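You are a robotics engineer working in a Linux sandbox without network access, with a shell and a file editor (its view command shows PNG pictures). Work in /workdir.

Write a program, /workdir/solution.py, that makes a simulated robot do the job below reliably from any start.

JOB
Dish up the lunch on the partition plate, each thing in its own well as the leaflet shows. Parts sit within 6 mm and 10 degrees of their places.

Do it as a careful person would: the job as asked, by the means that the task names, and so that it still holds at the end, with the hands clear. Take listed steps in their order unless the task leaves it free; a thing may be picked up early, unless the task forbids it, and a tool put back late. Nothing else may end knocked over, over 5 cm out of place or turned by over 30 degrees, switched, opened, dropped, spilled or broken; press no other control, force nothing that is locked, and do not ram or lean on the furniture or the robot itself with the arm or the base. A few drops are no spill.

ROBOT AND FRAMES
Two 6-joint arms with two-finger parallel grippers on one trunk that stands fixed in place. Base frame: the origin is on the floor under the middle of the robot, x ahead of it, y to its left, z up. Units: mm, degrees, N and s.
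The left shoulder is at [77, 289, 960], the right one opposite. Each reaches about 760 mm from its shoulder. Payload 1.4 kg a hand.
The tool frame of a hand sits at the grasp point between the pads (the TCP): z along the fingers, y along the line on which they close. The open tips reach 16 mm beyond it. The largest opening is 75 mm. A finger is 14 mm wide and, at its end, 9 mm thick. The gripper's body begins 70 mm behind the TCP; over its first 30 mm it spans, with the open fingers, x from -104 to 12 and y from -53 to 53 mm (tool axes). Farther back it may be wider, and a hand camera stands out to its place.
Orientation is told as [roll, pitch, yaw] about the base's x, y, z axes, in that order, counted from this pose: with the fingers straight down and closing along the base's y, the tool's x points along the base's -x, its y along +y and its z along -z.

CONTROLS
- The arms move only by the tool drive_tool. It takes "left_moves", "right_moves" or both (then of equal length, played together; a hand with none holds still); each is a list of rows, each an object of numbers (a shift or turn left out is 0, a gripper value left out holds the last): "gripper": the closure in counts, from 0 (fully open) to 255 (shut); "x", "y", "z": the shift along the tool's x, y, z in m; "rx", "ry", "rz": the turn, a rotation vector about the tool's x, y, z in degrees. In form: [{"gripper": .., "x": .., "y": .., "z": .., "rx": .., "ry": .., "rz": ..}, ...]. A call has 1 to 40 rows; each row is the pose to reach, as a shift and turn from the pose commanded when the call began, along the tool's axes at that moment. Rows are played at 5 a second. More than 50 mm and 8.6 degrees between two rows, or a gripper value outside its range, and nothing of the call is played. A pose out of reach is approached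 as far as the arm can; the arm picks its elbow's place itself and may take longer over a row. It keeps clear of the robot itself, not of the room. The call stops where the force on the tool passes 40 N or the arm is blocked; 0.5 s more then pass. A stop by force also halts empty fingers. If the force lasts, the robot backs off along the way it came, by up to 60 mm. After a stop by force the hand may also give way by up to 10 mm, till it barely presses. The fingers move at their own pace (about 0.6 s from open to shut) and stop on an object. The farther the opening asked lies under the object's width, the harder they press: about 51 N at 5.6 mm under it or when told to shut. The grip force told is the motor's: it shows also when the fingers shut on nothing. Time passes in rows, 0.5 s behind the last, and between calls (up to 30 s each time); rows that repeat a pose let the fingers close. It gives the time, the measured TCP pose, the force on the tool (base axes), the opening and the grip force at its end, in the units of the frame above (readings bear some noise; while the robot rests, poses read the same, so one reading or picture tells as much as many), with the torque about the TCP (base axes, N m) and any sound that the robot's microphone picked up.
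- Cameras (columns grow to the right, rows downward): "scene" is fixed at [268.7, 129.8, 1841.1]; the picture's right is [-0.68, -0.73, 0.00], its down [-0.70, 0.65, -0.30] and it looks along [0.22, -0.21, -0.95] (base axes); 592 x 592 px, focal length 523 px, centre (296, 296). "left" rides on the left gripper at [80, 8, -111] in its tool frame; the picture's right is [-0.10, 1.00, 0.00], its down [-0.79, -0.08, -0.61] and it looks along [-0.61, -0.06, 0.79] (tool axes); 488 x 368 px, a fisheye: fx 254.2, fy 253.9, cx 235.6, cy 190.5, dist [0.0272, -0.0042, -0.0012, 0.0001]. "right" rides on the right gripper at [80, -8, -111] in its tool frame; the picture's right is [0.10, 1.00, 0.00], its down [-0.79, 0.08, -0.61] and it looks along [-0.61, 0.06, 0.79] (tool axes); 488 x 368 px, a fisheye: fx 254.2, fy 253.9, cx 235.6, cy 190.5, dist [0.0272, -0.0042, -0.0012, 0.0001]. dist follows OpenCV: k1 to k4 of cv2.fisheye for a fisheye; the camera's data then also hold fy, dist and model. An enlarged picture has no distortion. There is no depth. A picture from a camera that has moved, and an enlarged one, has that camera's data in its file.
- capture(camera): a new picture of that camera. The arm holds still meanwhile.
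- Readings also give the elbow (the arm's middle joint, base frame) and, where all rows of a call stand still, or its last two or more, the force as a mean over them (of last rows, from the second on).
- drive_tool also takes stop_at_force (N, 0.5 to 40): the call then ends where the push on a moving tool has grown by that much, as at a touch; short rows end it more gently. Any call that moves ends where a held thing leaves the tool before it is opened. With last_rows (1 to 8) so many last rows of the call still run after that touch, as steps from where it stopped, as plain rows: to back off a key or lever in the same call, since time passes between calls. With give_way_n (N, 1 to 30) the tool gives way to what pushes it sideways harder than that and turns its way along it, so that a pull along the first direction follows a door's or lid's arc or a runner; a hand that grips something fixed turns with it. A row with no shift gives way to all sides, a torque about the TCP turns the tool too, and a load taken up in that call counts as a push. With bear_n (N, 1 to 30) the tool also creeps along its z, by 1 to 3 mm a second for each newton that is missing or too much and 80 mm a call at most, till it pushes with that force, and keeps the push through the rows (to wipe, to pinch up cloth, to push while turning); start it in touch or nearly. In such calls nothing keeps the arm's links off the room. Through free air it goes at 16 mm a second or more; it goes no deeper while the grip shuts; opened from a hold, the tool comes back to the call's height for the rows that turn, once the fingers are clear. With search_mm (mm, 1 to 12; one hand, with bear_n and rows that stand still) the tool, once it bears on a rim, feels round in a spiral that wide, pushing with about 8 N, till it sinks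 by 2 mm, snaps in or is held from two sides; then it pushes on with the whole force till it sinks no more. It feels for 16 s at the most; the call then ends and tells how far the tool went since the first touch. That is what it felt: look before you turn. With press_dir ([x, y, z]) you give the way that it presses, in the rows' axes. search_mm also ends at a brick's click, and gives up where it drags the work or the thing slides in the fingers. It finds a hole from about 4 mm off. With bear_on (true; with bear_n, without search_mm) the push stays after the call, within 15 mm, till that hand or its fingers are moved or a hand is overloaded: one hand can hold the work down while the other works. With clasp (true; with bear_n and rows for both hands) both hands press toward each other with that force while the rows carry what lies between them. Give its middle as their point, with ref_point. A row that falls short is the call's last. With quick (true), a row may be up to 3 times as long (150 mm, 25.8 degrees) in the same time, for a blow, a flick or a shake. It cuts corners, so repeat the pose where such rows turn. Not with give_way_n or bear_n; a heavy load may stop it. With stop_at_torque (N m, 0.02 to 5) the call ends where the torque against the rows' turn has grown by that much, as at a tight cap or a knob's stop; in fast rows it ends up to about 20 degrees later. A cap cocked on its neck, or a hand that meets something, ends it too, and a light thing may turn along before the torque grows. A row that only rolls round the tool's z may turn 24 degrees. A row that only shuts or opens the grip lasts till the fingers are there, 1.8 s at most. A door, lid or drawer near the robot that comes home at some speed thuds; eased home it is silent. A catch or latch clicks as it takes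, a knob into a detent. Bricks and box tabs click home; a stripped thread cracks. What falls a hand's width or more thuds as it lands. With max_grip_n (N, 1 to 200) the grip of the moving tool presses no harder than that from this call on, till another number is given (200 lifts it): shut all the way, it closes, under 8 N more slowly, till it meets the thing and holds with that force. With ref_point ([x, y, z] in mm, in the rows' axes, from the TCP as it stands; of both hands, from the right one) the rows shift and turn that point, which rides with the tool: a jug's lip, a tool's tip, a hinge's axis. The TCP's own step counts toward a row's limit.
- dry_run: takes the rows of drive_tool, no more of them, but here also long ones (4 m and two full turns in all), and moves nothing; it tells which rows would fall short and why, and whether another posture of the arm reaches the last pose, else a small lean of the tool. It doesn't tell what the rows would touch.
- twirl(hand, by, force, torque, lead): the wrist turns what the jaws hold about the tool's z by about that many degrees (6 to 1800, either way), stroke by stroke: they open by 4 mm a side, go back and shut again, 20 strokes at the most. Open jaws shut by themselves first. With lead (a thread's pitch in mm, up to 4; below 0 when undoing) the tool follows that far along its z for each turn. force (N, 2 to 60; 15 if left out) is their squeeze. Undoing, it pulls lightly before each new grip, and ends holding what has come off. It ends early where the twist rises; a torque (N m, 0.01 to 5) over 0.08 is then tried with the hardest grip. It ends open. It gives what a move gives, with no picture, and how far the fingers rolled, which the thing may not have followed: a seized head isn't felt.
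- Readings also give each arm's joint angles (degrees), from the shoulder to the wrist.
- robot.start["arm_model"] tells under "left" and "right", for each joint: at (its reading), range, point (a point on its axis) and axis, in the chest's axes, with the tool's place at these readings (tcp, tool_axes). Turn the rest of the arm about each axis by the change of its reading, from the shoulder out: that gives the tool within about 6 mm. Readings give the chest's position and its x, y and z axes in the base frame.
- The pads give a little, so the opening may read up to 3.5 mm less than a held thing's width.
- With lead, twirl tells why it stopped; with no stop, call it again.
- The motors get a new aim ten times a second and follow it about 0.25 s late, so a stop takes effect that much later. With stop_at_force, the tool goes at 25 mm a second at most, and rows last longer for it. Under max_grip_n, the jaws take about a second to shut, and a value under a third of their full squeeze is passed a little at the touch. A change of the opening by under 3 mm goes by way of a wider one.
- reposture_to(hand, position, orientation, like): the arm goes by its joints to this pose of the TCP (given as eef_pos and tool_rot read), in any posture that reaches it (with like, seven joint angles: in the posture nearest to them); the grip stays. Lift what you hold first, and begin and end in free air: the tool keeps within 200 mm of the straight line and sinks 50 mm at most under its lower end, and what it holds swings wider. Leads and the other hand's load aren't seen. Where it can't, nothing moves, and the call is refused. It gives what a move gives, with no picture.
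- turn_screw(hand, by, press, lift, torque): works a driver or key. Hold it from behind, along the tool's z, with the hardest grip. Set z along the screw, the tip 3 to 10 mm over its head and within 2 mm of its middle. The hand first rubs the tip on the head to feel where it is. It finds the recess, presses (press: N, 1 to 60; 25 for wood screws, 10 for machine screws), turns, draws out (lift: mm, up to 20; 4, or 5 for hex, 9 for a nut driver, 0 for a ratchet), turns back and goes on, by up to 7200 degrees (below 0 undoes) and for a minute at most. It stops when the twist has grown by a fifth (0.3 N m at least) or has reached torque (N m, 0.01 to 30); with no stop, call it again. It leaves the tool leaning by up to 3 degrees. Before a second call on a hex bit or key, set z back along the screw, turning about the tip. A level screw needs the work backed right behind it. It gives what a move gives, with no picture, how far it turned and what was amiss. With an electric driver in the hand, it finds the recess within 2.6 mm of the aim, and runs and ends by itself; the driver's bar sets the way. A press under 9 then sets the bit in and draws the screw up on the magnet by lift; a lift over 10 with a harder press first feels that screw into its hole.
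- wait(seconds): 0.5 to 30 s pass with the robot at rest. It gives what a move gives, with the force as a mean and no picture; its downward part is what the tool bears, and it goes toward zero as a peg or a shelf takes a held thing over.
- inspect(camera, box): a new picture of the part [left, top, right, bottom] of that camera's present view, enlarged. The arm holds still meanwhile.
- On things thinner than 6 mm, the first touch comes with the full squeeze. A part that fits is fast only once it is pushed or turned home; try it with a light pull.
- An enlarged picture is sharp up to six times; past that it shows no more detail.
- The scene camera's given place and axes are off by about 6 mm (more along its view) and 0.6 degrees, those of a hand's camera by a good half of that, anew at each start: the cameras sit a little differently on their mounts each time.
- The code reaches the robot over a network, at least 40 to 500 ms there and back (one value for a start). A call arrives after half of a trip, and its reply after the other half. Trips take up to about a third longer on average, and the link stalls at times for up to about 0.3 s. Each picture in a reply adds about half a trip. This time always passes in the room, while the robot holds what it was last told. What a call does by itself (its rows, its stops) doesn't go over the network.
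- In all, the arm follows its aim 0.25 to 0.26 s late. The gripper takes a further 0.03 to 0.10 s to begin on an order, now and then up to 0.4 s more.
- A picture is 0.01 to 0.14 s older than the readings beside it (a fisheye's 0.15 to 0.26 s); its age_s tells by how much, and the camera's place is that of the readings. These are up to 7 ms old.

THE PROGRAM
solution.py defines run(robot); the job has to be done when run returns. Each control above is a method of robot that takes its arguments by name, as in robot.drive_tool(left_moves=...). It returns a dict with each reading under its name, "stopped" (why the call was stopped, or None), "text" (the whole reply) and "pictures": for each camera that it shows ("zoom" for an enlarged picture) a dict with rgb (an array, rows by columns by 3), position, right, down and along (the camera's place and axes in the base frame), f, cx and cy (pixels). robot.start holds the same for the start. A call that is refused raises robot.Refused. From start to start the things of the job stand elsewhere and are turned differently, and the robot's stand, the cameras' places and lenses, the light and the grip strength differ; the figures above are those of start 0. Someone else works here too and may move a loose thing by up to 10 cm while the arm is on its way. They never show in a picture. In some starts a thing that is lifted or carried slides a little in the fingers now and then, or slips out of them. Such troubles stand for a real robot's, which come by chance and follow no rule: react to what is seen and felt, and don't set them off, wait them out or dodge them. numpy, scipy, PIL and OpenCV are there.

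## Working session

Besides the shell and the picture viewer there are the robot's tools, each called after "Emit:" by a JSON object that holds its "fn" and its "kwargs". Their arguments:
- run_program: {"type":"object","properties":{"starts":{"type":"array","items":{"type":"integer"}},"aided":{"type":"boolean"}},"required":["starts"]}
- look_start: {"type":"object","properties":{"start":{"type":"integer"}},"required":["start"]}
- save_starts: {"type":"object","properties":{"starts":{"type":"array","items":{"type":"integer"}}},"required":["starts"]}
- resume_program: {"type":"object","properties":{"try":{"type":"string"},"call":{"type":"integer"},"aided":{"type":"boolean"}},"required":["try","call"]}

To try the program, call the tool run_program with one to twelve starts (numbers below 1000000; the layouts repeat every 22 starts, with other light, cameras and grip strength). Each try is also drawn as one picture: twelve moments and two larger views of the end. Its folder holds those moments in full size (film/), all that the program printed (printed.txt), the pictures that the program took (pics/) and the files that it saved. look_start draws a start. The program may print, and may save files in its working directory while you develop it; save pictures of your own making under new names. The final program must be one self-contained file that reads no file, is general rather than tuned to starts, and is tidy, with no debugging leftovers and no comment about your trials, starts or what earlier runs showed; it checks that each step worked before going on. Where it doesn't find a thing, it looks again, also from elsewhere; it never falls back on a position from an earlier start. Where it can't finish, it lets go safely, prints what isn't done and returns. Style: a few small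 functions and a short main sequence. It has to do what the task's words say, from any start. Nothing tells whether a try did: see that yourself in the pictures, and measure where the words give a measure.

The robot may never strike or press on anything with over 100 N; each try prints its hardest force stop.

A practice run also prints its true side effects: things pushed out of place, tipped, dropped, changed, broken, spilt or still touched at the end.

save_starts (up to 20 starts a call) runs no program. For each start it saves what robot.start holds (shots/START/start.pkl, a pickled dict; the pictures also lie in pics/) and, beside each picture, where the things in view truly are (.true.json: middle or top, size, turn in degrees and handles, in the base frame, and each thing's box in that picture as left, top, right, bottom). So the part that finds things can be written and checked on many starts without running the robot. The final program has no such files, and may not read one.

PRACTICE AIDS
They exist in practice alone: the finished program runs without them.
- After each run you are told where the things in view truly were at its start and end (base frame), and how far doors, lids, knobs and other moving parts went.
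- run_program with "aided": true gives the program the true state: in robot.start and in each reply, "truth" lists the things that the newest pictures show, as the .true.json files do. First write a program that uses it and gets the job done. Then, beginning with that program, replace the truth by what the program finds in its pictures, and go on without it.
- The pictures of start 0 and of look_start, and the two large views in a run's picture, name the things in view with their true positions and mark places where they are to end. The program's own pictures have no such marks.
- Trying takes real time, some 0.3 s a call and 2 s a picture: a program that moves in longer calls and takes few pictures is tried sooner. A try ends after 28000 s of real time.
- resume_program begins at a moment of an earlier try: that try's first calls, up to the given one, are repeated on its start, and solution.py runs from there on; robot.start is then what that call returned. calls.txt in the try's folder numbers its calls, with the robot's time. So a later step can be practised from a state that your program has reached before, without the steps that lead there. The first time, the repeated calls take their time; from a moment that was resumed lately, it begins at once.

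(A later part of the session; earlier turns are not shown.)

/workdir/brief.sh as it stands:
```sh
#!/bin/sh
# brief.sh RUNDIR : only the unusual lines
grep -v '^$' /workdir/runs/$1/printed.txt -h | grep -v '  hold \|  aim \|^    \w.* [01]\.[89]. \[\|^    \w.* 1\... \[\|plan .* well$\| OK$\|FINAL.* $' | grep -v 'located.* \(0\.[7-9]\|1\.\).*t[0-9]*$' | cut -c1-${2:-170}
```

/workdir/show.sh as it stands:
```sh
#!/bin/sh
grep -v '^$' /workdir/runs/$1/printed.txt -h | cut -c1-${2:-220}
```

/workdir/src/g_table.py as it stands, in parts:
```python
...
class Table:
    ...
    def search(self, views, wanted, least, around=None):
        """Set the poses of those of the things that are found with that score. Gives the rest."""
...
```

Emit:
{"fn": "run_program", "kwargs": {"starts": [1,2,6,8,10,5], "aided": true}}

```text
start 1: the program ran to its end; ended at 1132 s after 499 calls; force stops 0; side effects: none; picture: runs/019_start1/film.png
truly, at the start (base frame, mm): partition plate middle [395.0, 43.0, 757.0], turned 176.0 degrees; dal cup middle [352.0, 459.0, 769.0], turned -117.0 degrees; rasam cup middle [258.0, 352.0, 769.0], turned -125.0 degrees; greens cup middle [244.0, 259.0, 769.0], turned 47.0 degrees; curd cup middle [237.0, 450.0, 769.0], turned 175.0 degrees; small tumbler middle [567.0, 266.0, 787.0], turned -4.0 degrees; rice bowl middle [591.0, 380.0, 769.0], turned -10.0 degrees; spice powder cup middle [477.0, -185.0, 763.0], turned 19.0 degrees; cashew cup middle [483.0, -284.0, 763.0], turned -90.0 degrees; vadai middle [240.0, -177.0, 759.0], turned 2.0 degrees; jaggery cake middle [264.0, -335.0, 758.0], turned -117.0 degrees; sesame ball middle [345.0, -300.0, 766.0], turned -87.0 degrees; vadai middle [403.0, -321.0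, 759.0], turned -87.0 degrees; jaggery cake middle [333.0, -163.0, 758.0], turned -78.0 degrees; sesame ball middle [274.0, -243.0, 766.0], turned 5.0 degrees; blue-handled spoon middle [553.0, -233.0, 757.0], turned -90.0 degrees
truly, at the end (base frame, mm): partition plate middle [395.0, 42.0, 757.0], turned 176.0 degrees; dal cup middle [533.0, -69.0, 773.0], turned 109.0 degrees; rasam cup middle [460.0, -64.0, 773.0], turned 111.0 degrees; greens cup middle [388.0, -58.0, 773.0], turned -147.0 degrees; curd cup middle [315.0, -51.0, 773.0], turned 161.0 degrees; small tumbler middle [246.0, -46.0, 791.0], turned -8.0 degrees; rice bowl middle [396.0, 55.0, 775.0], turned -58.0 degrees; spice powder cup middle [259.0, 28.0, 767.0], turned 114.0 degrees; cashew cup middle [265.0, 104.0, 767.0], turned -14.0 degrees; vadai middle [527.0, 8.0, 763.0], turned -32.0 degrees; jaggery cake middle [533.0, 85.0, 778.0], turned 19.0 degrees; sesame ball middle [271.0, 165.0, 770.0], turned 59.0 degrees; vadai middle [529.0, 8.0, 782.0], turned -1.0 degrees; jaggery cake middle [535.0, 83.0, 762.0], turned -53.0 degrees; sesame ball middle [538.0, 146.0, 770.0], turned 21.0 degrees; blue-handled spoon middle [403.0, 153.0, 761.0], turned 173.0 degrees

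start 2: the program ran to its end; ended at 1577 s after 647 calls; force stops 0; side effects: none; picture: runs/019_start2/film.png
truly, at the start (base frame, mm): partition plate middle [440.0, 20.0, 757.0], turned -90.0 degrees; dal cup middle [520.0, 260.0, 769.0], turned 131.0 degrees; rasam cup middle [310.0, 311.0, 769.0], turned -112.0 degrees; greens cup middle [430.0, 280.0, 769.0], turned -90.0 degrees; curd cup middle [408.0, 388.0, 769.0], turned 94.0 degrees; small tumbler middle [684.0, 177.0, 766.0], turned 84.0 degrees; rice bowl middle [655.0, 371.0, 768.0], turned -109.0 degrees; spice powder cup middle [521.0, -298.0, 763.0], turned -90.0 degrees; cashew cup middle [542.0, -408.0, 763.0], turned 49.0 degrees; vadai middle [273.0, -277.0, 756.0], turned -66.0 degrees; jaggery cake middle [299.0, -383.0, 758.0], turned -77.0 degrees; sesame ball middle [613.0, -184.0, 766.0], turned -141.0 degrees; vadai middle [447.0, -378.0, 759.0], turned 49.0 degrees; jaggery cake middle [441.0, -242.0, 758.0], turned 139.0 degrees; sesame ball middle [363.0, -334.0, 766.0], turned 83.0 degrees; blue-handled spoon middle [605.0, -290.0, 757.0], turned -90.0 degrees
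truly, at the end (base frame, mm): partition plate middle [440.0, 20.0, 757.0], turned -90.0 degrees; dal cup middle [540.0, 164.0, 773.0], turned 116.0 degrees; rasam cup middle [540.0, 90.0, 773.0], turned 118.0 degrees; greens cup middle [540.0, 18.0, 773.0], turned 140.0 degrees; curd cup middle [541.0, -53.0, 773.0], turned -56.0 degrees; small tumbler middle [539.0, -125.0, 791.0], turned -1.0 degrees; rice bowl middle [429.0, 20.0, 775.0], turned -116.0 degrees; spice powder cup middle [464.0, -116.0, 767.0], turned 120.0 degrees; cashew cup middle [390.0, -115.0, 767.0], turned -50.0 degrees; vadai middle [464.0, 156.0, 782.0], turned 66.0 degrees; jaggery cake middle [389.0, 157.0, 778.0], turned -97.0 degrees; sesame ball middle [328.0, -115.0, 770.0], turned -151.0 degrees; vadai middle [463.0, 157.0, 763.0], turned 8.0 degrees; jaggery cake middle [390.0, 158.0, 762.0], turned 80.0 degrees; sesame ball middle [331.0, 156.0, 770.0], turned -3.0 degrees; blue-handled spoon middle [329.0, 21.0, 761.0], turned -91.0 degrees

start 6: the program ran to its end; ended at 1451 s after 551 calls; force stops 0; side effects: none; picture: runs/019_start6/film.png
truly, at the start (base frame, mm): partition plate middle [390.0, 20.0, 757.0], turned -90.0 degrees; dal cup middle [398.0, 373.0, 769.0], turned 170.0 degrees; rasam cup middle [219.0, 260.0, 765.0], turned -42.0 degrees; greens cup middle [434.0, 253.0, 769.0], turned -157.0 degrees; curd cup middle [272.0, 419.0, 769.0], turned -49.0 degrees; small tumbler middle [653.0, 77.0, 766.0], turned -87.0 degrees; rice bowl middle [622.0, 295.0, 766.0], turned -88.0 degrees; spice powder cup middle [507.0, -255.0, 763.0], turned -1.0 degrees; cashew cup middle [485.0, -340.0, 763.0], turned -90.0 degrees;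 vadai middle [355.0, -210.0, 759.0], turned 144.0 degrees; jaggery cake middle [297.0, -399.0, 758.0], turned -98.0 degrees; sesame ball middle [219.0, -262.0, 756.0], turned 55.0 degrees; vadai middle [445.0, -427.0, 755.0], turned -159.0 degrees; jaggery cake middle [405.0, -323.0, 758.0], turned -1.0 degrees; sesame ball middle [294.0, -317.0, 766.0], turned 145.0 degrees; blue-handled spoon middle [551.0, -386.0, 757.0], turned 83.0 degrees
truly, at the end (base frame, mm): partition plate middle [390.0, 20.0, 757.0], turned -90.0 degrees; dal cup middle [490.0, 165.0, 773.0], turned 131.0 degrees; rasam cup middle [487.0, 92.0, 773.0], turned 51.0 degrees; greens cup middle [490.0, 19.0, 773.0], turned -127.0 degrees; curd cup middle [490.0, -53.0, 773.0], turned 161.0 degrees; small tumbler middle [488.0, -123.0, 791.0], turned 53.0 degrees; rice bowl middle [379.0, 20.0, 775.0], turned -66.0 degrees; spice powder cup middle [416.0, -114.0, 767.0], turned -130.0 degrees; cashew cup middle [339.0, -114.0, 767.0], turned 30.0 degrees; vadai middle [415.0, 158.0, 763.0], turned 84.0 degrees; jaggery cake middle [340.0, 157.0, 762.0], turned 33.0 degrees; sesame ball middle [278.0, -115.0, 770.0], turned 85.0 degrees; vadai middle [412.0, 158.0, 782.0], turned -39.0 degrees; jaggery cake middle [342.0, 158.0, 778.0], turned 19.0 degrees; sesame ball middle [277.0, 155.0, 770.0], turned -154.0 degrees; blue-handled spoon middle [279.0, 22.0, 761.0], turned -89.0 degrees

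start 8: the program ran to its end; ended at 1156 s after 521 calls; force stops 0; side effects: none; picture: runs/019_start8/film.png
truly, at the start (base frame, mm): partition plate middle [390.0, 20.0, 757.0], turned -90.0 degrees; dal cup middle [380.0, 390.0, 769.0], turned -90.0 degrees; rasam cup middle [238.0, 279.0, 769.0], turned -164.0 degrees; greens cup middle [388.0, 306.0, 769.0], turned 60.0 degrees; curd cup middle [284.0, 422.0, 769.0], turned 156.0 degrees; small tumbler middle [544.0, 250.0, 787.0], turned 163.0 degrees; rice bowl middle [558.0, 384.0, 771.0], turned -105.0 degrees; spice powder cup middle [485.0, -230.0, 763.0], turned -90.0 degrees; cashew cup middle [479.0, -427.0, 759.0], turned 23.0 degrees; vadai middle [320.0, -215.0, 759.0], turned -2.0 degrees; jaggery cake middle [249.0, -387.0, 758.0], turned 169.0 degrees; sesame ball middle [319.0, -303.0, 766.0], turned 24.0 degrees; vadai middle [464.0, -324.0, 759.0], turned -47.0 degrees; jaggery cake middle [345.0, -390.0, 758.0], turned 29.0 degrees; sesame ball middle [401.0, -242.0, 766.0], turned -99.0 degrees; blue-handled spoon middle [565.0, -253.0, 757.0], turned -81.0 degrees
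truly, at the end (base frame, mm): partition plate middle [390.0, 20.0, 757.0], turned -90.0 degrees; dal cup middle [488.0, 165.0, 773.0], turned -130.0 degrees; rasam cup middle [489.0, 92.0, 773.0], turned 37.0 degrees; greens cup middle [488.0, 20.0, 773.0], turned -60.0 degrees; curd cup middle [488.0, -51.0, 773.0], turned 16.0 degrees; small tumbler middle [489.0, -124.0, 791.0], turned 124.0 degrees; rice bowl middle [377.0, 21.0, 775.0], turned -101.0 degrees; spice powder cup middle [414.0, -115.0, 767.0], turned 80.0 degrees; cashew cup middle [340.0, -114.0, 767.0], turned 110.0 degrees; vadai middle [415.0, 155.0, 782.0], turned 48.0 degrees; jaggery cake middle [339.0, 156.0, 762.0], turned -61.0 degrees; sesame ball middle [279.0, 158.0, 770.0], turned 95.0 degrees; vadai middle [413.0, 156.0, 763.0], turned -84.0 degrees; jaggery cake middle [340.0, 157.0, 778.0], turned 128.0 degrees; sesame ball middle [279.0, -115.0, 770.0], turned -29.0 degrees; blue-handled spoon middle [280.0, 20.0, 761.0], turned -90.0 degrees

start 10: the program ran to its end; ended at 1674 s after 689 calls; force stops 0; side effects: none; picture: runs/019_start10/film.png
truly, at the start (base frame, mm): partition plate middle [490.0, 70.0, 757.0], turned -90.0 degrees; dal cup middle [541.0, 469.0, 769.0], turned -155.0 degrees; rasam cup middle [369.0, 320.0, 769.0], turned 5.0 degrees; greens cup middle [493.0, 298.0, 769.0], turned -77.0 degrees; curd cup middle [380.0, 458.0, 769.0], turned -46.0 degrees; small tumbler middle [730.0, 119.0, 765.0], turned 49.0 degrees; rice bowl middle [684.0, 437.0, 771.0], turned 19.0 degrees; spice powder cup middle [630.0, -374.0, 759.0], turned -99.0 degrees; cashew cup middle [585.0, -290.0, 763.0], turned -90.0 degrees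; vadai middle [321.0, -171.0, 755.0], turned -52.0 degrees; jaggery cake middle [398.0, -340.0, 758.0], turned 104.0 degrees; sesame ball middle [440.0, -248.0, 766.0], turned 179.0 degrees; vadai middle [502.0, -340.0, 759.0], turned -133.0 degrees; jaggery cake middle [514.0, -180.0, 758.0], turned -1.0 degrees; sesame ball middle [595.0, -214.0, 766.0], turned 15.0 degrees; blue-handled spoon middle [655.0, -240.0, 757.0], turned -90.0 degrees
truly, at the end (base frame, mm): partition plate middle [492.0, 70.0, 757.0], turned -90.0 degrees; dal cup middle [590.0, 214.0, 773.0], turned 118.0 degrees; rasam cup middle [590.0, 141.0, 773.0], turned -136.0 degrees; greens cup middle [592.0, 70.0, 773.0], turned 153.0 degrees; curd cup middle [592.0, -1.0, 773.0], turned 166.0 degrees; small tumbler middle [591.0, -75.0, 791.0], turned 70.0 degrees; rice bowl middle [478.0, 72.0, 775.0], turned -49.0 degrees; spice powder cup middle [519.0, -63.0, 767.0], turned -28.0 degrees; cashew cup middle [440.0, -66.0, 767.0], turned -100.0 degrees; vadai middle [515.0, 207.0, 782.0], turned 170.0 degrees; jaggery cake middle [439.0, 205.0, 762.0], turned 85.0 degrees; sesame ball middle [378.0, 205.0, 770.0], turned -150.0 degrees; vadai middle [516.0, 207.0, 763.0], turned -21.0 degrees; jaggery cake middle [441.0, 207.0, 778.0], turned -41.0 degrees; sesame ball middle [379.0, -63.0, 770.0], turned 16.0 degrees; blue-handled spoon middle [380.0, 70.0, 761.0], turned -90.0 degrees

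start 5: the program ran to its end; ended at 1687 s after 669 calls; force stops 0; side effects: none; picture: runs/019_start5/film.png
truly, at the start (base frame, mm): partition plate middle [390.0, 120.0, 757.0], turned -90.0 degrees; dal cup middle [358.0, 525.0, 769.0], turned 23.0 degrees; rasam cup middle [222.0, 356.0, 765.0], turned 154.0 degrees; greens cup middle [394.0, 418.0, 769.0], turned -64.0 degrees; curd cup middle [268.0, 442.0, 769.0], turned 67.0 degrees; small tumbler middle [643.0, 303.0, 765.0], turned -69.0 degrees; rice bowl middle [529.0, 458.0, 771.0], turned 11.0 degrees; spice powder cup middle [488.0, -159.0, 763.0], turned 161.0 degrees; cashew cup middle [478.0, -269.0, 763.0], turned 153.0 degrees; vadai middle [236.0, -190.0, 759.0], turned 176.0 degrees; jaggery cake middle [222.0, -266.0, 754.0], turned -108.0 degrees; sesame ball middle [216.0, -99.0, 756.0], turned 25.0 degrees; vadai middle [326.0, -245.0, 759.0], turned 27.0 degrees; jaggery cake middle [396.0, -169.0, 758.0], turned -94.0 degrees; sesame ball middle [309.0, -120.0, 766.0], turned 6.0 degrees; blue-handled spoon middle [555.0, -190.0, 757.0], turned -90.0 degrees
truly, at the end (base frame, mm): partition plate middle [390.0, 120.0, 757.0], turned -90.0 degrees; dal cup middle [488.0, 265.0, 773.0], turned 54.0 degrees; rasam cup middle [489.0, 191.0, 773.0], turned 65.0 degrees; greens cup middle [489.0, 120.0, 773.0], turned -174.0 degrees; curd cup middle [489.0, 49.0, 773.0], turned -103.0 degrees; small tumbler middle [489.0, -26.0, 791.0], turned -62.0 degrees; rice bowl middle [378.0, 119.0, 775.0], turned 55.0 degrees; spice powder cup middle [415.0, -15.0, 767.0], turned -18.0 degrees; cashew cup middle [338.0, -16.0, 767.0], turned -72.0 degrees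; vadai middle [414.0, 256.0, 782.0], turned 140.0 degrees; jaggery cake middle [340.0, 255.0, 778.0], turned -116.0 degrees; sesame ball middle [276.0, -17.0, 770.0], turned 47.0 degrees; vadai middle [413.0, 255.0, 763.0], turned 65.0 degrees; jaggery cake middle [340.0, 254.0, 762.0], turned -93.0 degrees; sesame ball middle [277.0, 254.0, 770.0], turned -35.0 degrees; blue-handled spoon middle [281.0, 118.0, 761.0], turned -90.0 degrees
```

```bash
cd /workdir; for s in 1 2 6 8 10 5; do echo "== $s"; ./brief.sh 019_start$s 170 | head -40; done
```

```text
== 1
[69 150s] sweep
[69 150s] plate [394.6  43.2 764.   -0.   -0.  -94.3] [('left', 13, array([-0.2, -0.3, -0.3, -1.5,  1.2, -0.8])), ('right', 14, array([-0.1, -0.5, -0.3,  0.8,  1.2, -1.6]
[498 1122s] inspected []
[499 1132s] end, real 1135s cpu 153s rss 226
== 2
[69 152s] sweep
[69 152s] plate [438.6  19.3 764.    0.    0.    0.1] [('left', 13, array([-0.5, -0.1, -0. ,  0.9,  1.9,  3.3])), ('right', 13, array([ 0.2, -0.5, -0.1, -1.5,  0.1,  0.3]
[73 195s]   plan left [679.1 177.5 768.6] [  0.  -46.7  -6.1] rest [-21.8  34.7  13.2] -75
tumbler: stopped in row 27 (left hand): the held thing left the tool; the commanded pose is now the measured one
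[98 266s] located tumbler 0.63 [408.6  -8.4 785.6] t77 err [1.  0.1 0.1] t74 off [-129.3  117.1   -6.6] NOT
[98 266s]   plan right [415.8 -29.7 796.4] [ -0.1   7.4 -71.5] rest [ 18.6 -18.   13.2] 150
[123 338s] located tumbler 0.63 [427.6  21.7 780.5] t86 err [ 0.4 -1.8 -0.2] t85 off [-110.9  147.2  -12. ] NOT
[250 612s] located tumbler 0.89 [428.9  23.1 780.1] t86 err [ 2.6 -0.3 -0. ] t85 off [-108.7  148.7  -11.8] NOT
rice bowl: something is in the way
[458 1115s]   plan right [ 273.5 -279.2  768.6] [-0.5  6.3 -0.1] rest [-100.  -95.    0.] 0
[481 1160s] located vadai 1.02 [339.8 -75.  773.2] t0 err [-0.2  1.2 -0.6] t0 off [-124.8 -229.5  -10.1] NOT
[549 1329s]   HOLD? 0.54 10.8 [-9.4  1.5 25.7] 1.15 [326.8  19.4 785.9] t0 err [-0.5 -0.9  2.1] t0
sesame ball: stopped in row 40 (right hand): the held thing left the tool; the commanded pose is now the measured one
[578 1399s]   not seen sesame ball 0.00 [389.3  62.3 774.8] t0 err [ -4.9  18.  -29.8] t50
[584 1418s] located sesame ball 0.80 [393.5  45.3 803.3] t48 err [-0.5  0.4 -0.8] t50 off [  66.5 -110.7   32.2] NOT
[646 1566s] inspected []
[647 1577s] end, real 1509s cpu 211s rss 227
== 6
[69 176s] sweep
[69 176s] plate [388.5  19.  764.    0.    0.    0.1] [('left', 13, array([-0. , -0.3, -0.1, -0.3,  0.5,  4.2])), ('right', 13, array([-0.2, -0.5, -0.6,  0.8,  0.4,  5.3]
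    tumbler 0.76 [650.8  76.2 765.6] t83 err [-0.6 -0.3 -0.4] t85
[73 220s]   plan left [647.6  77.2 768.9] [ -2.5 -47.   -2. ] rest [-21.8  34.7  13.2] -75
[96 276s] located tumbler 1.06 [378.6  14.9 780.3] t86 err [ 0.2 -0.1 -0.2] t85 off [-109.1  140.9  -11.9] NOT
dal cup: it is not where it was
[233 605s] located tumbler 1.05 [379.   14.7 780.4] t86 err [ 0.7 -0.4 -0.2] t85 off [-108.6  140.6  -11.9] NOT
[550 1439s] inspected []
[551 1451s] end, real 1388s cpu 175s rss 226
== 8
[69 149s] sweep
[69 149s] plate [389.2  20.2 764.    0.    0.    0. ] [('left', 13, array([-0.1, -0.5, -0.1, -1.7,  1. , -1.3])), ('right', 13, array([ 0.5, -0.8, -0.1, -0.7, -1.7, -2.5]
    cashew cup 0.78 [ 478.  -428.1  757.3] t16 err [-0.4 -1.4 -1.7] t16
[520 1145s] inspected []
[521 1156s] end, real 1167s cpu 163s rss 227
== 10
[70 168s] sweep
[75 215s] plate [489.   69.8 764.    0.    0.    0.2] [('left', 14, array([-0.2, -0.5, -0.2, -0.8,  1.2, -2.1])), ('right', 14, array([ 0.6, -0.7, -0.8, -2.5, -1.6, -1.4]
[81 239s]   plan left [695.5 128.8 771.6] [ -0.3 -49.9 -16.5] rest [-21.8  34.7  13.2] -75
[109 306s] located tumbler 0.83 [477.2  65.6 780. ] t86 err [0.3 0.7 0.8] t85 off [-111.   140.7  -12. ] NOT
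dal cup: it is not where it was
dal cup: stopped in row 40 (left hand): the held thing left the tool; the commanded pose is now the measured one
[255 649s] located tumbler 0.82 [478.5  65.6 780.2] t86 err [ 0.7 -0.5 -0.2] t85 off [-109.6  140.5  -11.9] NOT
      !! 267 /put ['right hand out of reach, approached as far as the arm can: row 35 (row 35: joint 4 at its end (1 is at the shoulder); short by 4.0 mm and 3.0 degrees)
tumbler: the hand has not got there
[278 722s] located tumbler 0.61 [476.5  69.6 780. ] t85 err [0.3 0.6 0.1] t85 off [-112.   143.6  -11.6] NOT
[349 890s]   HOLD? 0.00 56.7 [ 9.1  0.2 11.1] 0.97 [ 626.2 -371.5  783.4] t17 err [ 0.9  4.  -0.1] t18
[352 903s]   HOLD? 0.00 56.7 [ 9.1  0.2 11.1] 0.97 [511.7 -67.3 817. ] t1 err [-2.5  2.1 -0.2] t1
[354 906s]   HOLD? 0.00 56.7 [ 9.1  0.2 11.1] 0.97 [512.9 -64.3 783.6] t1 err [-2.2 -0.1  1.4] t1
[392 994s]   plan right [ 502.7 -341.8  767.6] [-0. -0. 60.] rest [-100.  -95.    0.] 0
[412 1037s] located vadai 1.20 [392.4 -25.9 773.7] t0 err [-0.9  0.3  0.5] t0 off [-125.3 -230.7   10. ] NOT
vadai: stopped in row 7 (left hand): the held thing left the tool; the commanded pose is now the measured one
[431 1079s] located vadai 1.05 [388.1 -33.  773.6] t0 err [ 0.2 -0.2 -0.6] t0 off [-128.2 -235.2    8.9] NOT
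[517 1279s] located vadai 1.19 [511.  209.7 781.8] t0 err [ 1.6 -0.5  0.5] t0 off [-4.   3.5  0. ] NOT
[591 1452s]   HOLD? 0.45 10.7 [-12.    0.1  23.9] 1.17 [377.1  69.  786.8] t0 err [ 0.4 -5.8  4.2] t5
[599 1469s] located spoon 0.95 [379.5  76.4 761.7] t0 err [ 1.2 -0.4  0.5] t0 off [0.2 6.6 0. ] NOT
[688 1662s] inspected []
[689 1674s] end, real 1565s cpu 200s rss 229
== 5
[68 167s] sweep
[68 167s] plate [388.5 119.6 764.    0.    0.    0.1] [('left', 13, array([-0.2, -0.3, -0.4,  0.3,  0.7,  0.2])), ('right', 14, array([ 0.4, -0.8, -0.2, -1.8, -1.2,  0.7]
[72 211s]   plan left [639.  303.4 769.9] [ -2.3 -36.8   0.5] rest [-3.2 34.7 13.2] -105
[97 269s] located tumbler 1.02 [373.9 116.5 780.2] t86 err [ 0.3 -0.7 -0.2] t85 off [-114.   141.3  -11.9] NOT
[220 542s] located tumbler 1.00 [374.  116.  780.1] t86 err [ 0.6 -0.7 -0.2] t85 off [-113.7  141.3  -11.9] NOT
jaggery cake: it is not where it was
jaggery cake: it is not where it was
      !! 471 /pick ["left hand out of reach, approached as far as the arm can: row 1 (row 1: the arm would meet the robot's body; short by 5.0 mm and 0.0 degrees)"]
      !! 472 /pick ["left hand out of reach, approached as far as the arm can: row 1 (row 1: the arm would meet the robot's body; short by 4.0 mm and 0.0 degrees)"]
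jaggery cake: something is in the way
[484 1224s]   plan right [ 221.5 -267.3  768.8] [ 0.9  6.3 -9.5] rest [-100.  -95.    0.] 0
[505 1269s] located jaggery cake 1.17 [285.2  25.7 773.4] t0 err [-0.5  1.   0. ] t0 off [ -54.  -228.9   -6. ] NOT
sesame ball: it is not where it was
[626 1596s]   not seen sesame ball 0.54 [ 212.7 -101.4  757.9] t0 err [-3.5 -2.1  2.1] t0
[633 1614s] located sesame ball 0.64 [ 214.  -100.6  757.9] t0 err [-2.2 -1.3  2. ] t0
[663 1666s] inspected ['sesame ball']
[669 1687s] end, real 1658s cpu 264s rss 227
```

```bash
cd /workdir; ./show.sh 019_start2 200 | grep -n -B4 -A8 'something is in' ; echo; ./show.sh 019_start10 330 | grep -B5 -A8 'has not got'; echo; ./show.sh 019_start5 200 | grep -B12 -A4 'something is in'; for s in 1 2 6 8 10 5; do ./show.sh 019_start$s | grep FINAL | awk '{print}' | python3 -c "
import sys,re
import numpy as np
d=[np.linalg.norm([float(v) for v in re.search(r'\[(.*?)\]',l).group(1).split()]) for l in sys.stdin]; print(np.round(d,1))"; done
```

```text
67-[280 705s]   aim [-1.3  1.5  0.2]
68-[289 713s]   hold 1.06 1.4 [ 20.4 -46.4  37.5] 0.99 [641.8 374.5 797.8] t15 err [-2.3  2.3  5.2] t15
69-[293 723s]   hold 0.67 0.6 [ 27.3 -48.8  37.6] 0.99 [416.8  16.3 813.4] t8 err [-5.9 -9.2  7.6] t5
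70-[296 726s]   hold 0.64 0.6 [ 27.7 -41.2  35.3] 0.99 [417.9  21.6 790. ] t2 err [-12.4  -2.1   3.1] t3
71:rice bowl: something is in the way
72-[311 767s] located rice bowl 0.98 [664.1 377.5 765.6] t8 err [ 0.1  3.7 -1.4] t8
73-[311 767s]   plan left [620.1 409.2 799.4] [ -6.5 -34.8  54.9] well
74-[314 775s]   aim [-1.4  0.6 -0.4]
75-[323 783s]   hold 1.08 1.0 [ 23.1 -46.5  35.9] 0.98 [648.3 379.1 798.5] t14 err [-0.7  3.3  0.5] t14
76-[327 794s]   hold 0.74 1.0 [ 22.8 -47.5  36.5] 0.98 [420.   20.7 818. ] t2 err [ 1.1 -1.2  2. ] t3
77-[329 796s]   hold 0.86 1.0 [ 23.2 -47.9  36.5] 0.98 [425.4  16.5 792.2] t0 err [ 0.9 -0.6  1.1] t1
78-[337 813s] located rice bowl 1.07 [427.6  18.4 775. ] t0 err [ 0.1  0.3 -0. ] t0 off [ 1.6  0.3 -0. ] OK
79-[342 831s] located spice powder cup 0.98 [ 520.1 -299.1  760.3] t0 err [ 0.8  0.9 -4.5] t0

[255 649s]   plan right [487.9  32.8 783.1] [ -0.3  35.8 -74.2] well
[258 667s]   aim [ 0.5  1.4 -0.5]
[266 678s]   hold 0.80 56.7 [22.8 -0.3 23.9] 0.82 [478.1  65.2 801.4] t85 err [2.2 0.  2. ] t85
      !! 267 /put ['right hand out of reach, approached as far as the arm can: row 35 (row 35: joint 4 at its end (1 is at the shoulder); short by 4.0 mm and 3.0 degrees)']
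[268 687s]   hold 1.00 56.7 [23.2 -0.4 26.2] 0.82 [406.5 -17.4 870.8] t63 err [0.2 1.2 0.8] t63
tumbler: the hand has not got there
[278 722s] located tumbler 0.61 [476.5  69.6 780. ] t85 err [0.3 0.6 0.1] t85 off [-112.   143.6  -11.6] NOT
[278 722s]   plan right [483.2  45.3 787. ] [  2.5  30.4 -72.7] well
[280 732s]   aim [ 1.7 -1.4 -0.6]
[288 742s]   hold 0.75 56.1 [20.3 -0.4 18.5] 0.61 [475.5  67.9 801.5] t84 err [ 2.2 -0.1  0.6] t85
[292 764s]   hold 0.93 56.1 [20.2 -0.5 18.3] 0.61 [585.8 -73.8 841.5] t1 err [ 1.3 -0.8 -0.1] t1
[294 767s]   hold 0.96 56.1 [20.1 -0.6 18.2] 0.61 [588.7 -74.1 806.7] t0 err [ 0.   0.9 -0.3] t0
[302 785s] located tumbler 1.09 [587.3 -76.5 791.2] t0 err [-1.1 -0.4  0.8] t0 off [-1.4 -2.4 -0. ] OK
[308 808s] located rice bowl 1.14 [682.1 436.8 769.5] t0 err [-0.9 -0.2 -0.9] t0

[428 1053s]   hold 0.92 51.8 [-0.5 -0.1  8.3] 1.08 [ 233.4 -189.9  784.7] t1 err [-1.3 -0.3  1.4] t1
[431 1066s]   hold 0.78 51.8 [-1.1  0.3  8.4] 1.08 [415.4 254.6 831.6] t1 err [-0.1  2.1 -0.5] t1
[433 1068s]   hold 0.77 51.8 [-1.4  0.2  8.9] 1.08 [412.5 256.9 800. ] t2 err [ 2.  -0.5 -2.2] t0
[441 1084s] located vadai 1.18 [412.6 255.7 782.1] t0 err [0.5 0.2 0.5] t0 off [-0.4  1.2  0. ] OK
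[446 1100s] located jaggery cake 0.75 [ 222.2 -266.9  757.2] t0 err [ 1.8 -0.2  2.5] t17
[446 1100s]   plan left [ 225.3 -261.6  768.3] [   0.  -40. -120.] well
jaggery cake: it is not where it was
[462 1162s] located jaggery cake 0.75 [ 222.3 -267.3  757.7] t0 err [ 0.9 -0.7  3.7] t17
[462 1162s]   plan left [ 225.4 -261.9  768.3] [   0.  -40. -120.] well
[467 1179s]   aim [0. 0. 0.]
      !! 471 /pick ["left hand out of reach, approached as far as the arm can: row 1 (row 1: the arm would meet the robot's body; short by 5.0 mm and 0.0 degrees)"]
      !! 472 /pick ["left hand out of reach, approached as far as the arm can: row 1 (row 1: the arm would meet the robot's body; short by 4.0 mm and 0.0 degrees)"]
jaggery cake: something is in the way
[484 1224s] located jaggery cake 0.76 [ 222.  -267.2  756.7] t19 err [ 0.2 -0.8  2.7] t17
[484 1224s]   plan right [ 221.5 -267.3  768.8] [ 0.9  6.3 -9.5] rest [-100.  -95.    0.] 0
[486 1228s]   aim [-0.5  1.   0. ]
[492 1236s]   hold 1.06 51.9 [-1.8  0.  13. ] 0.76 [ 222.3 -267.   779.6] t19 err [-0.5 -0.5  1.6] t17
[2.3 1.9 0.9 1.6 2.  0.5 1.9 2.5 1.2 1.8 1.3 1.1 0.9 1.7 3.4]
[0.7 2.1 2.1 2.  1.3 1.5 1.7 0.5 3.2 3.  0.8 1.1 1.5 3.2 0. ]
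[1.2 2.3 1.2 1.2 1.8 1.5 1.2 1.1 3.1 2.1 3.8 3.  2.3 1.  0. ]
[1.7 0.4 1.3 1.7 0.9 1.1 1.4 1.1 2.6 1.1 0.6 1.4 2.1 3.2 1. ]
[1.3 1.7 0.7 1.2 1.3 2.5 2.6 1.8 2.5 2.5 2.8 1.9 0.5 2.  2.2]
[1.7 1.1 0.4 1.1 2.2 1.1 0.4 1.8 2.5 1.1 1.4 0.4 3.6 1.4 2.8]
```

```bash
cd /workdir; cat tmp/t28.py; cat tmp/lib.py | head -50
```

```text
exec(open('tmp/lib.py').read())
D=load(sys.argv[1]); a,b=map(int,sys.argv[2:4])
for e in D['log']:
    if a<=e['call']<=b:
        if 'pic' in e: print(e['call'],e['stage'],'capture'); continue
        h=[k for k in e['kw'] if 'moves' in k][0][:-6]; r=e['r']; rows=e['kw'][h+'_moves']
        print(e['call'],e['stage'],h,len(rows),'g',rows[0].get('gripper'),{k:v for k,v in e['kw'].items() if 'moves' not in k},'t%.1f'%r['clock'],r[h+'_eef_pos'],r[h+'_tool_rot'],'F',r[h+'_contact_force'],'w',r[h+'_grip_width'],r[h+'_grasp_force'],(r['stopped'] or '')[:70])
import glob,sys,pickle,time,json
for f in sorted(glob.glob('/workdir/src/*.py')): exec(compile(open(f).read(),f,'exec'))
from PIL import Image
np.set_printoptions(suppress=True,precision=2,linewidth=200)
def save(f,a): Image.fromarray(np.clip(a,0,255).astype(np.uint8)).save(f)
def rd(e): return tool_pose(e['r'][e['hand']+'_eef_pos'],*e['r'][e['hand']+'_tool_rot'])
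def told(e):
    p=e['pic']; return inv(rd(e))@twist(np.r_[p['position'],Rotation.from_matrix(np.stack([p['right'],p['down'],p['along']],1)).as_rotvec(degrees=True)])
from types import SimpleNamespace as NS
def mkview(e,cal): return View(e['pic'],NS(read=rd(e),opening=e['r'][e['hand']+'_grip_width'],calibration=cal,white=np.zeros(3,np.float32)))
def true_plate(truth):
    t=[t for t in truth if t['name']=='partition plate'][0]; return shift(*t['centre'][:2],764)@turn('z',t['yaw']+90)
def draw(v,pose,curves,im=None,k=2,col=(0,255,255)):
    if im is None: im=cv2.resize(v.lens['rgb'],None,fx=k,fy=k,interpolation=cv2.INTER_CUBIC)
    for c in curves:
        for u in v.pixels(carry(pose,c.trace(v,pose)[0])):
            if abs(u).max()<3000: cv2.circle(im,tuple(((u+.5)*k*16-8).astype(int).tolist()),12,col,-1,cv2.LINE_AA,4)
    return im
def sheet(f,ims,cols):
    ims=list(ims)
    while len(ims)%cols: ims.append(ims[0]*0)
    save(f,np.vstack([np.hstack(ims[i:i+cols]) for i in range(0,len(ims),cols)]))
def loadrun(s):
    D=pickle.load(open(f'runs/008_start{s}/log.pkl','rb')); D['cal'],plate=pickle.load(open(f'tmp/cal{s}.pkl','rb'))
    D['plate']=plate; D['W']=plate@inv(true_plate(D['truth']))
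    for e in D['log']: e['v']=mkview(e,D['cal'][e['hand']])
    for h in SHOULDERS:
        V=[e['v'] for e in D['log'] if e['hand']==h]; w=steel_colour(V[:13],plate)
        for v in V: v.white=w
    return D
NAMES={'dal c':'dal','rasam':'rasam','green':'greens','curd ':'curd','small':'tumbler','rice ':'rice','spice':'spice','cashe':'cashew','vadai':'vadai','jagge':'cake','sesam':'ball','blue-':'spoon'}
def crop(v,centre,half,size=200):
    u=v.pixels(np.array([centre],float))[0]; w=half*v.lens['f']/norm(centre-v.camera[:3,3]); k=size/2/w
    A=np.array([[k,0,size/2-k*u[0]],[0,k,size/2-k*u[1]]])
    return cv2.warpAffine(v.lens['rgb'],A,(size,size),flags=cv2.INTER_CUBIC),A
def over(im,A,v,pose,curves,col=(0,255,255)):
    for c in curves:
        for p in v.pixels(carry(pose,c.trace(v,pose)[0])): cv2.circle(im,tuple((A@[*p,1]*16).astype(int).tolist()),10,col,-1,cv2.LINE_AA,4)
    return im
def now(e):
    t=e['thing']; c=[x for x in e['truth'] if x['name']==t['name']]
    return min(c,key=lambda x:norm(np.array(x['centre'])-t['centre'])) if c else t
KN={'dal':DAL,'rasam':RASAM,'greens':GREENS,'curd':CURD,'tumbler':TUMBLER,'rice':RICE,'spice':SPICE,'cashew':CASHEW,'vadai':VADAI,'cake':CAKE,'ball':BALL,'spoon':SPOON}
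BYNAME={k.name:k for k in KN.values()}
def load(run):
    D=pickle.load(open(f'/workdir/runs/{run}/log.pkl','rb')); D['C']={}; D['log']=[]
    for f in sorted(glob.glob(f'/workdir/runs/{run}/log_*.pkl')):
        with open(f,'rb') as F:
            while F.peek(1): D['log'].append(pickle.load(F))
    for h,c in D['cal'].items(): D['C'][h]=Calibration.__new__(Calibration); D['C'][h].__dict__.update(c)
```

```bash
cd /workdir; export OMP_NUM_THREADS=1; python3 tmp/t28.py 019_start2 286 303 | cut -c1-230; echo; python3 tmp/t28.py 019_start10 264 274 | cut -c1-230; echo;  python3 tmp/t28.py 019_start5 464 475 | cut -c1-230
```

```text
286 /pick left 2 g 255 {'max_grip_n': 200} t710.9 [616.5, 406.4, 806.7] [-11.0, -33.7, 59.3] F [-1.5, -0.6, 2.0] w 1.6 60.1 
287 /pick left 7 g None {} t712.9 [607.0, 407.1, 842.9] [-9.2, -32.5, 58.3] F [0.3, -1.0, -2.4] w 1.4 60.0 
288 /pick capture
289 /pick capture
290 /put left 40 g None {} t722.0 [379.2, 56.9, 856.4] [-22.1, -33.7, 55.5] F [-0.4, -0.2, -1.1] w 0.6 60.6 
291 /put left 3 g None {} t723.2 [379.0, 57.1, 847.0] [-22.2, -33.7, 55.6] F [0.3, 0.3, -3.3] w 0.6 59.9 
292 /put capture
293 /put capture
294 /put left 11 g None {'stop_at_force': 25} t726.4 [382.8, 58.9, 818.9] [-31.1, -35.7, 60.2] F [0.3, 1.6, -1.8] w 0.6 59.9 
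295 /put capture
296 /put capture
297 /put left 3 g None {'stop_at_force': 25} t728.1 [396.7, 51.2, 814.6] [-30.9, -35.1, 61.8] F [-2.2, 0.3, 1.0] w 0.6 60.1 
298 /put left 3 g None {'stop_at_force': 25} t729.3 [395.2, 50.2, 809.0] [-30.6, -34.8, 62.0] F [-2.6, 0.4, 5.2] w 0.7 60.2 
299 /recover left 5 g None {} t730.9 [380.1, 62.0, 830.1] [-27.4, -34.2, 59.2] F [0.4, -1.0, -2.0] w 0.6 59.9 
300 /recover left 40 g None {} t739.9 [607.1, 408.5, 879.9] [-9.6, -32.8, 58.6] F [-2.6, 0.0, -2.7] w 0.6 60.6 
301 /recover left 7 g None {} t741.9 [607.0, 410.6, 832.3] [-9.4, -32.7, 58.5] F [-0.1, -0.3, -2.2] w 0.6 60.2 
302 /recover left 5 g None {'stop_at_force': 15} t743.7 [623.1, 406.5, 813.2] [-12.9, -34.7, 60.7] F [-0.1, 1.1, 2.0] w 0.6 59.3 
303 /recover/let_go left 2 g 187 {'max_grip_n': 200} t744.9 [621.7, 405.9, 810.4] [-12.8, -34.7, 60.7] F [-0.1, 0.3, 0.1] w 20.1 0.1 

264 /pick right 2 g 255 {'max_grip_n': 25} t676.1 [493.6, 29.2, 787.8] [-5.2, 38.1, -79.2] F [-1.5, -0.9, 0.9] w 56.7 21.4 
265 /pick right 4 g None {} t677.6 [493.5, 27.5, 809.6] [-5.2, 37.6, -79.2] F [1.7, 0.3, -0.8] w 56.7 20.7 
266 /pick capture
267 /put right 40 g None {} t686.8 [431.8, -41.6, 893.5] [-1.9, 17.3, -43.4] F [-0.9, -0.4, -0.6] w 56.7 20.8 
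268 /put capture
269 /recover right 27 g None {} t693.5 [491.7, 30.0, 816.9] [-5.3, 37.6, -78.9] F [0.3, -0.1, -0.4] w 56.7 21.3 
270 /recover right 5 g None {'stop_at_force': 15} t695.5 [493.3, 28.5, 788.6] [-5.4, 38.2, -79.5] F [0.5, -0.1, 0.0] w 56.7 20.9 
271 /recover/let_go right 2 g 14 {'max_grip_n': 200} t696.8 [493.5, 28.8, 788.5] [-5.1, 38.4, -79.4] F [1.6, 0.8, -0.7] w 70.9 0.0 
272 /recover/let_go right 9 g None {} t699.3 [492.9, 29.6, 843.0] [-5.1, 38.4, -79.3] F [-1.4, -0.5, 0.5] w 70.9 0.1 
273 /recover right 35 g 0 {} t707.3 [379.0, -66.6, 928.6] [0.2, -6.1, 8.0] F [0.6, 0.0, 0.4] w 74.6 0.0 
274 /recover capture

464 /pick/aim left 40 g 20 {} t1174.8 [328.4, -162.0, 905.1] [0.0, -35.6, -103.0] F [-2.2, 2.4, -0.2] w 68.6 0.2 
465 /pick/aim left 19 g 20 {} t1179.3 [226.9, -262.8, 801.8] [0.2, -40.8, -120.0] F [0.5, -0.1, 0.4] w 68.6 0.1 
466 /pick/aim capture
467 /pick/aim capture
468 /pick left 2 g None {} t1181.1 [225.0, -264.1, 795.5] [0.1, -41.3, -120.3] F [0.6, 0.5, -0.4] w 68.6 0.1 
469 /pick left 1 g None {} t1182.0 [224.9, -264.0, 795.5] [0.1, -41.3, -120.2] F [0.2, 0.5, 1.1] w 68.6 0.0 
470 /pick left 1 g None {} t1183.0 [224.9, -264.0, 795.4] [0.1, -41.3, -120.2] F [-0.3, -0.2, 0.2] w 68.6 0.0 
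471 /pick left 3 g None {'stop_at_force': 25} t1183.9 [224.9, -264.0, 795.4] [0.1, -41.3, -120.2] F [0.7, 0.8, 0.1] w 68.6 0.0 
472 /pick left 4 g None {'stop_at_force': 25} t1184.8 [224.9, -263.9, 795.3] [0.1, -41.3, -120.2] F [-0.3, 1.2, -0.2] w 68.6 0.0 
473 /recover left 5 g None {} t1186.5 [225.8, -263.1, 821.8] [0.0, -41.2, -120.1] F [0.9, -0.7, -1.0] w 68.6 0.0 
474 /recover left 40 g 0 {} t1195.7 [379.6, 59.2, 926.3] [-1.1, -9.9, -9.8] F [0.5, -0.3, 0.1] w 75.2 0.1 
475 /recover capture
```

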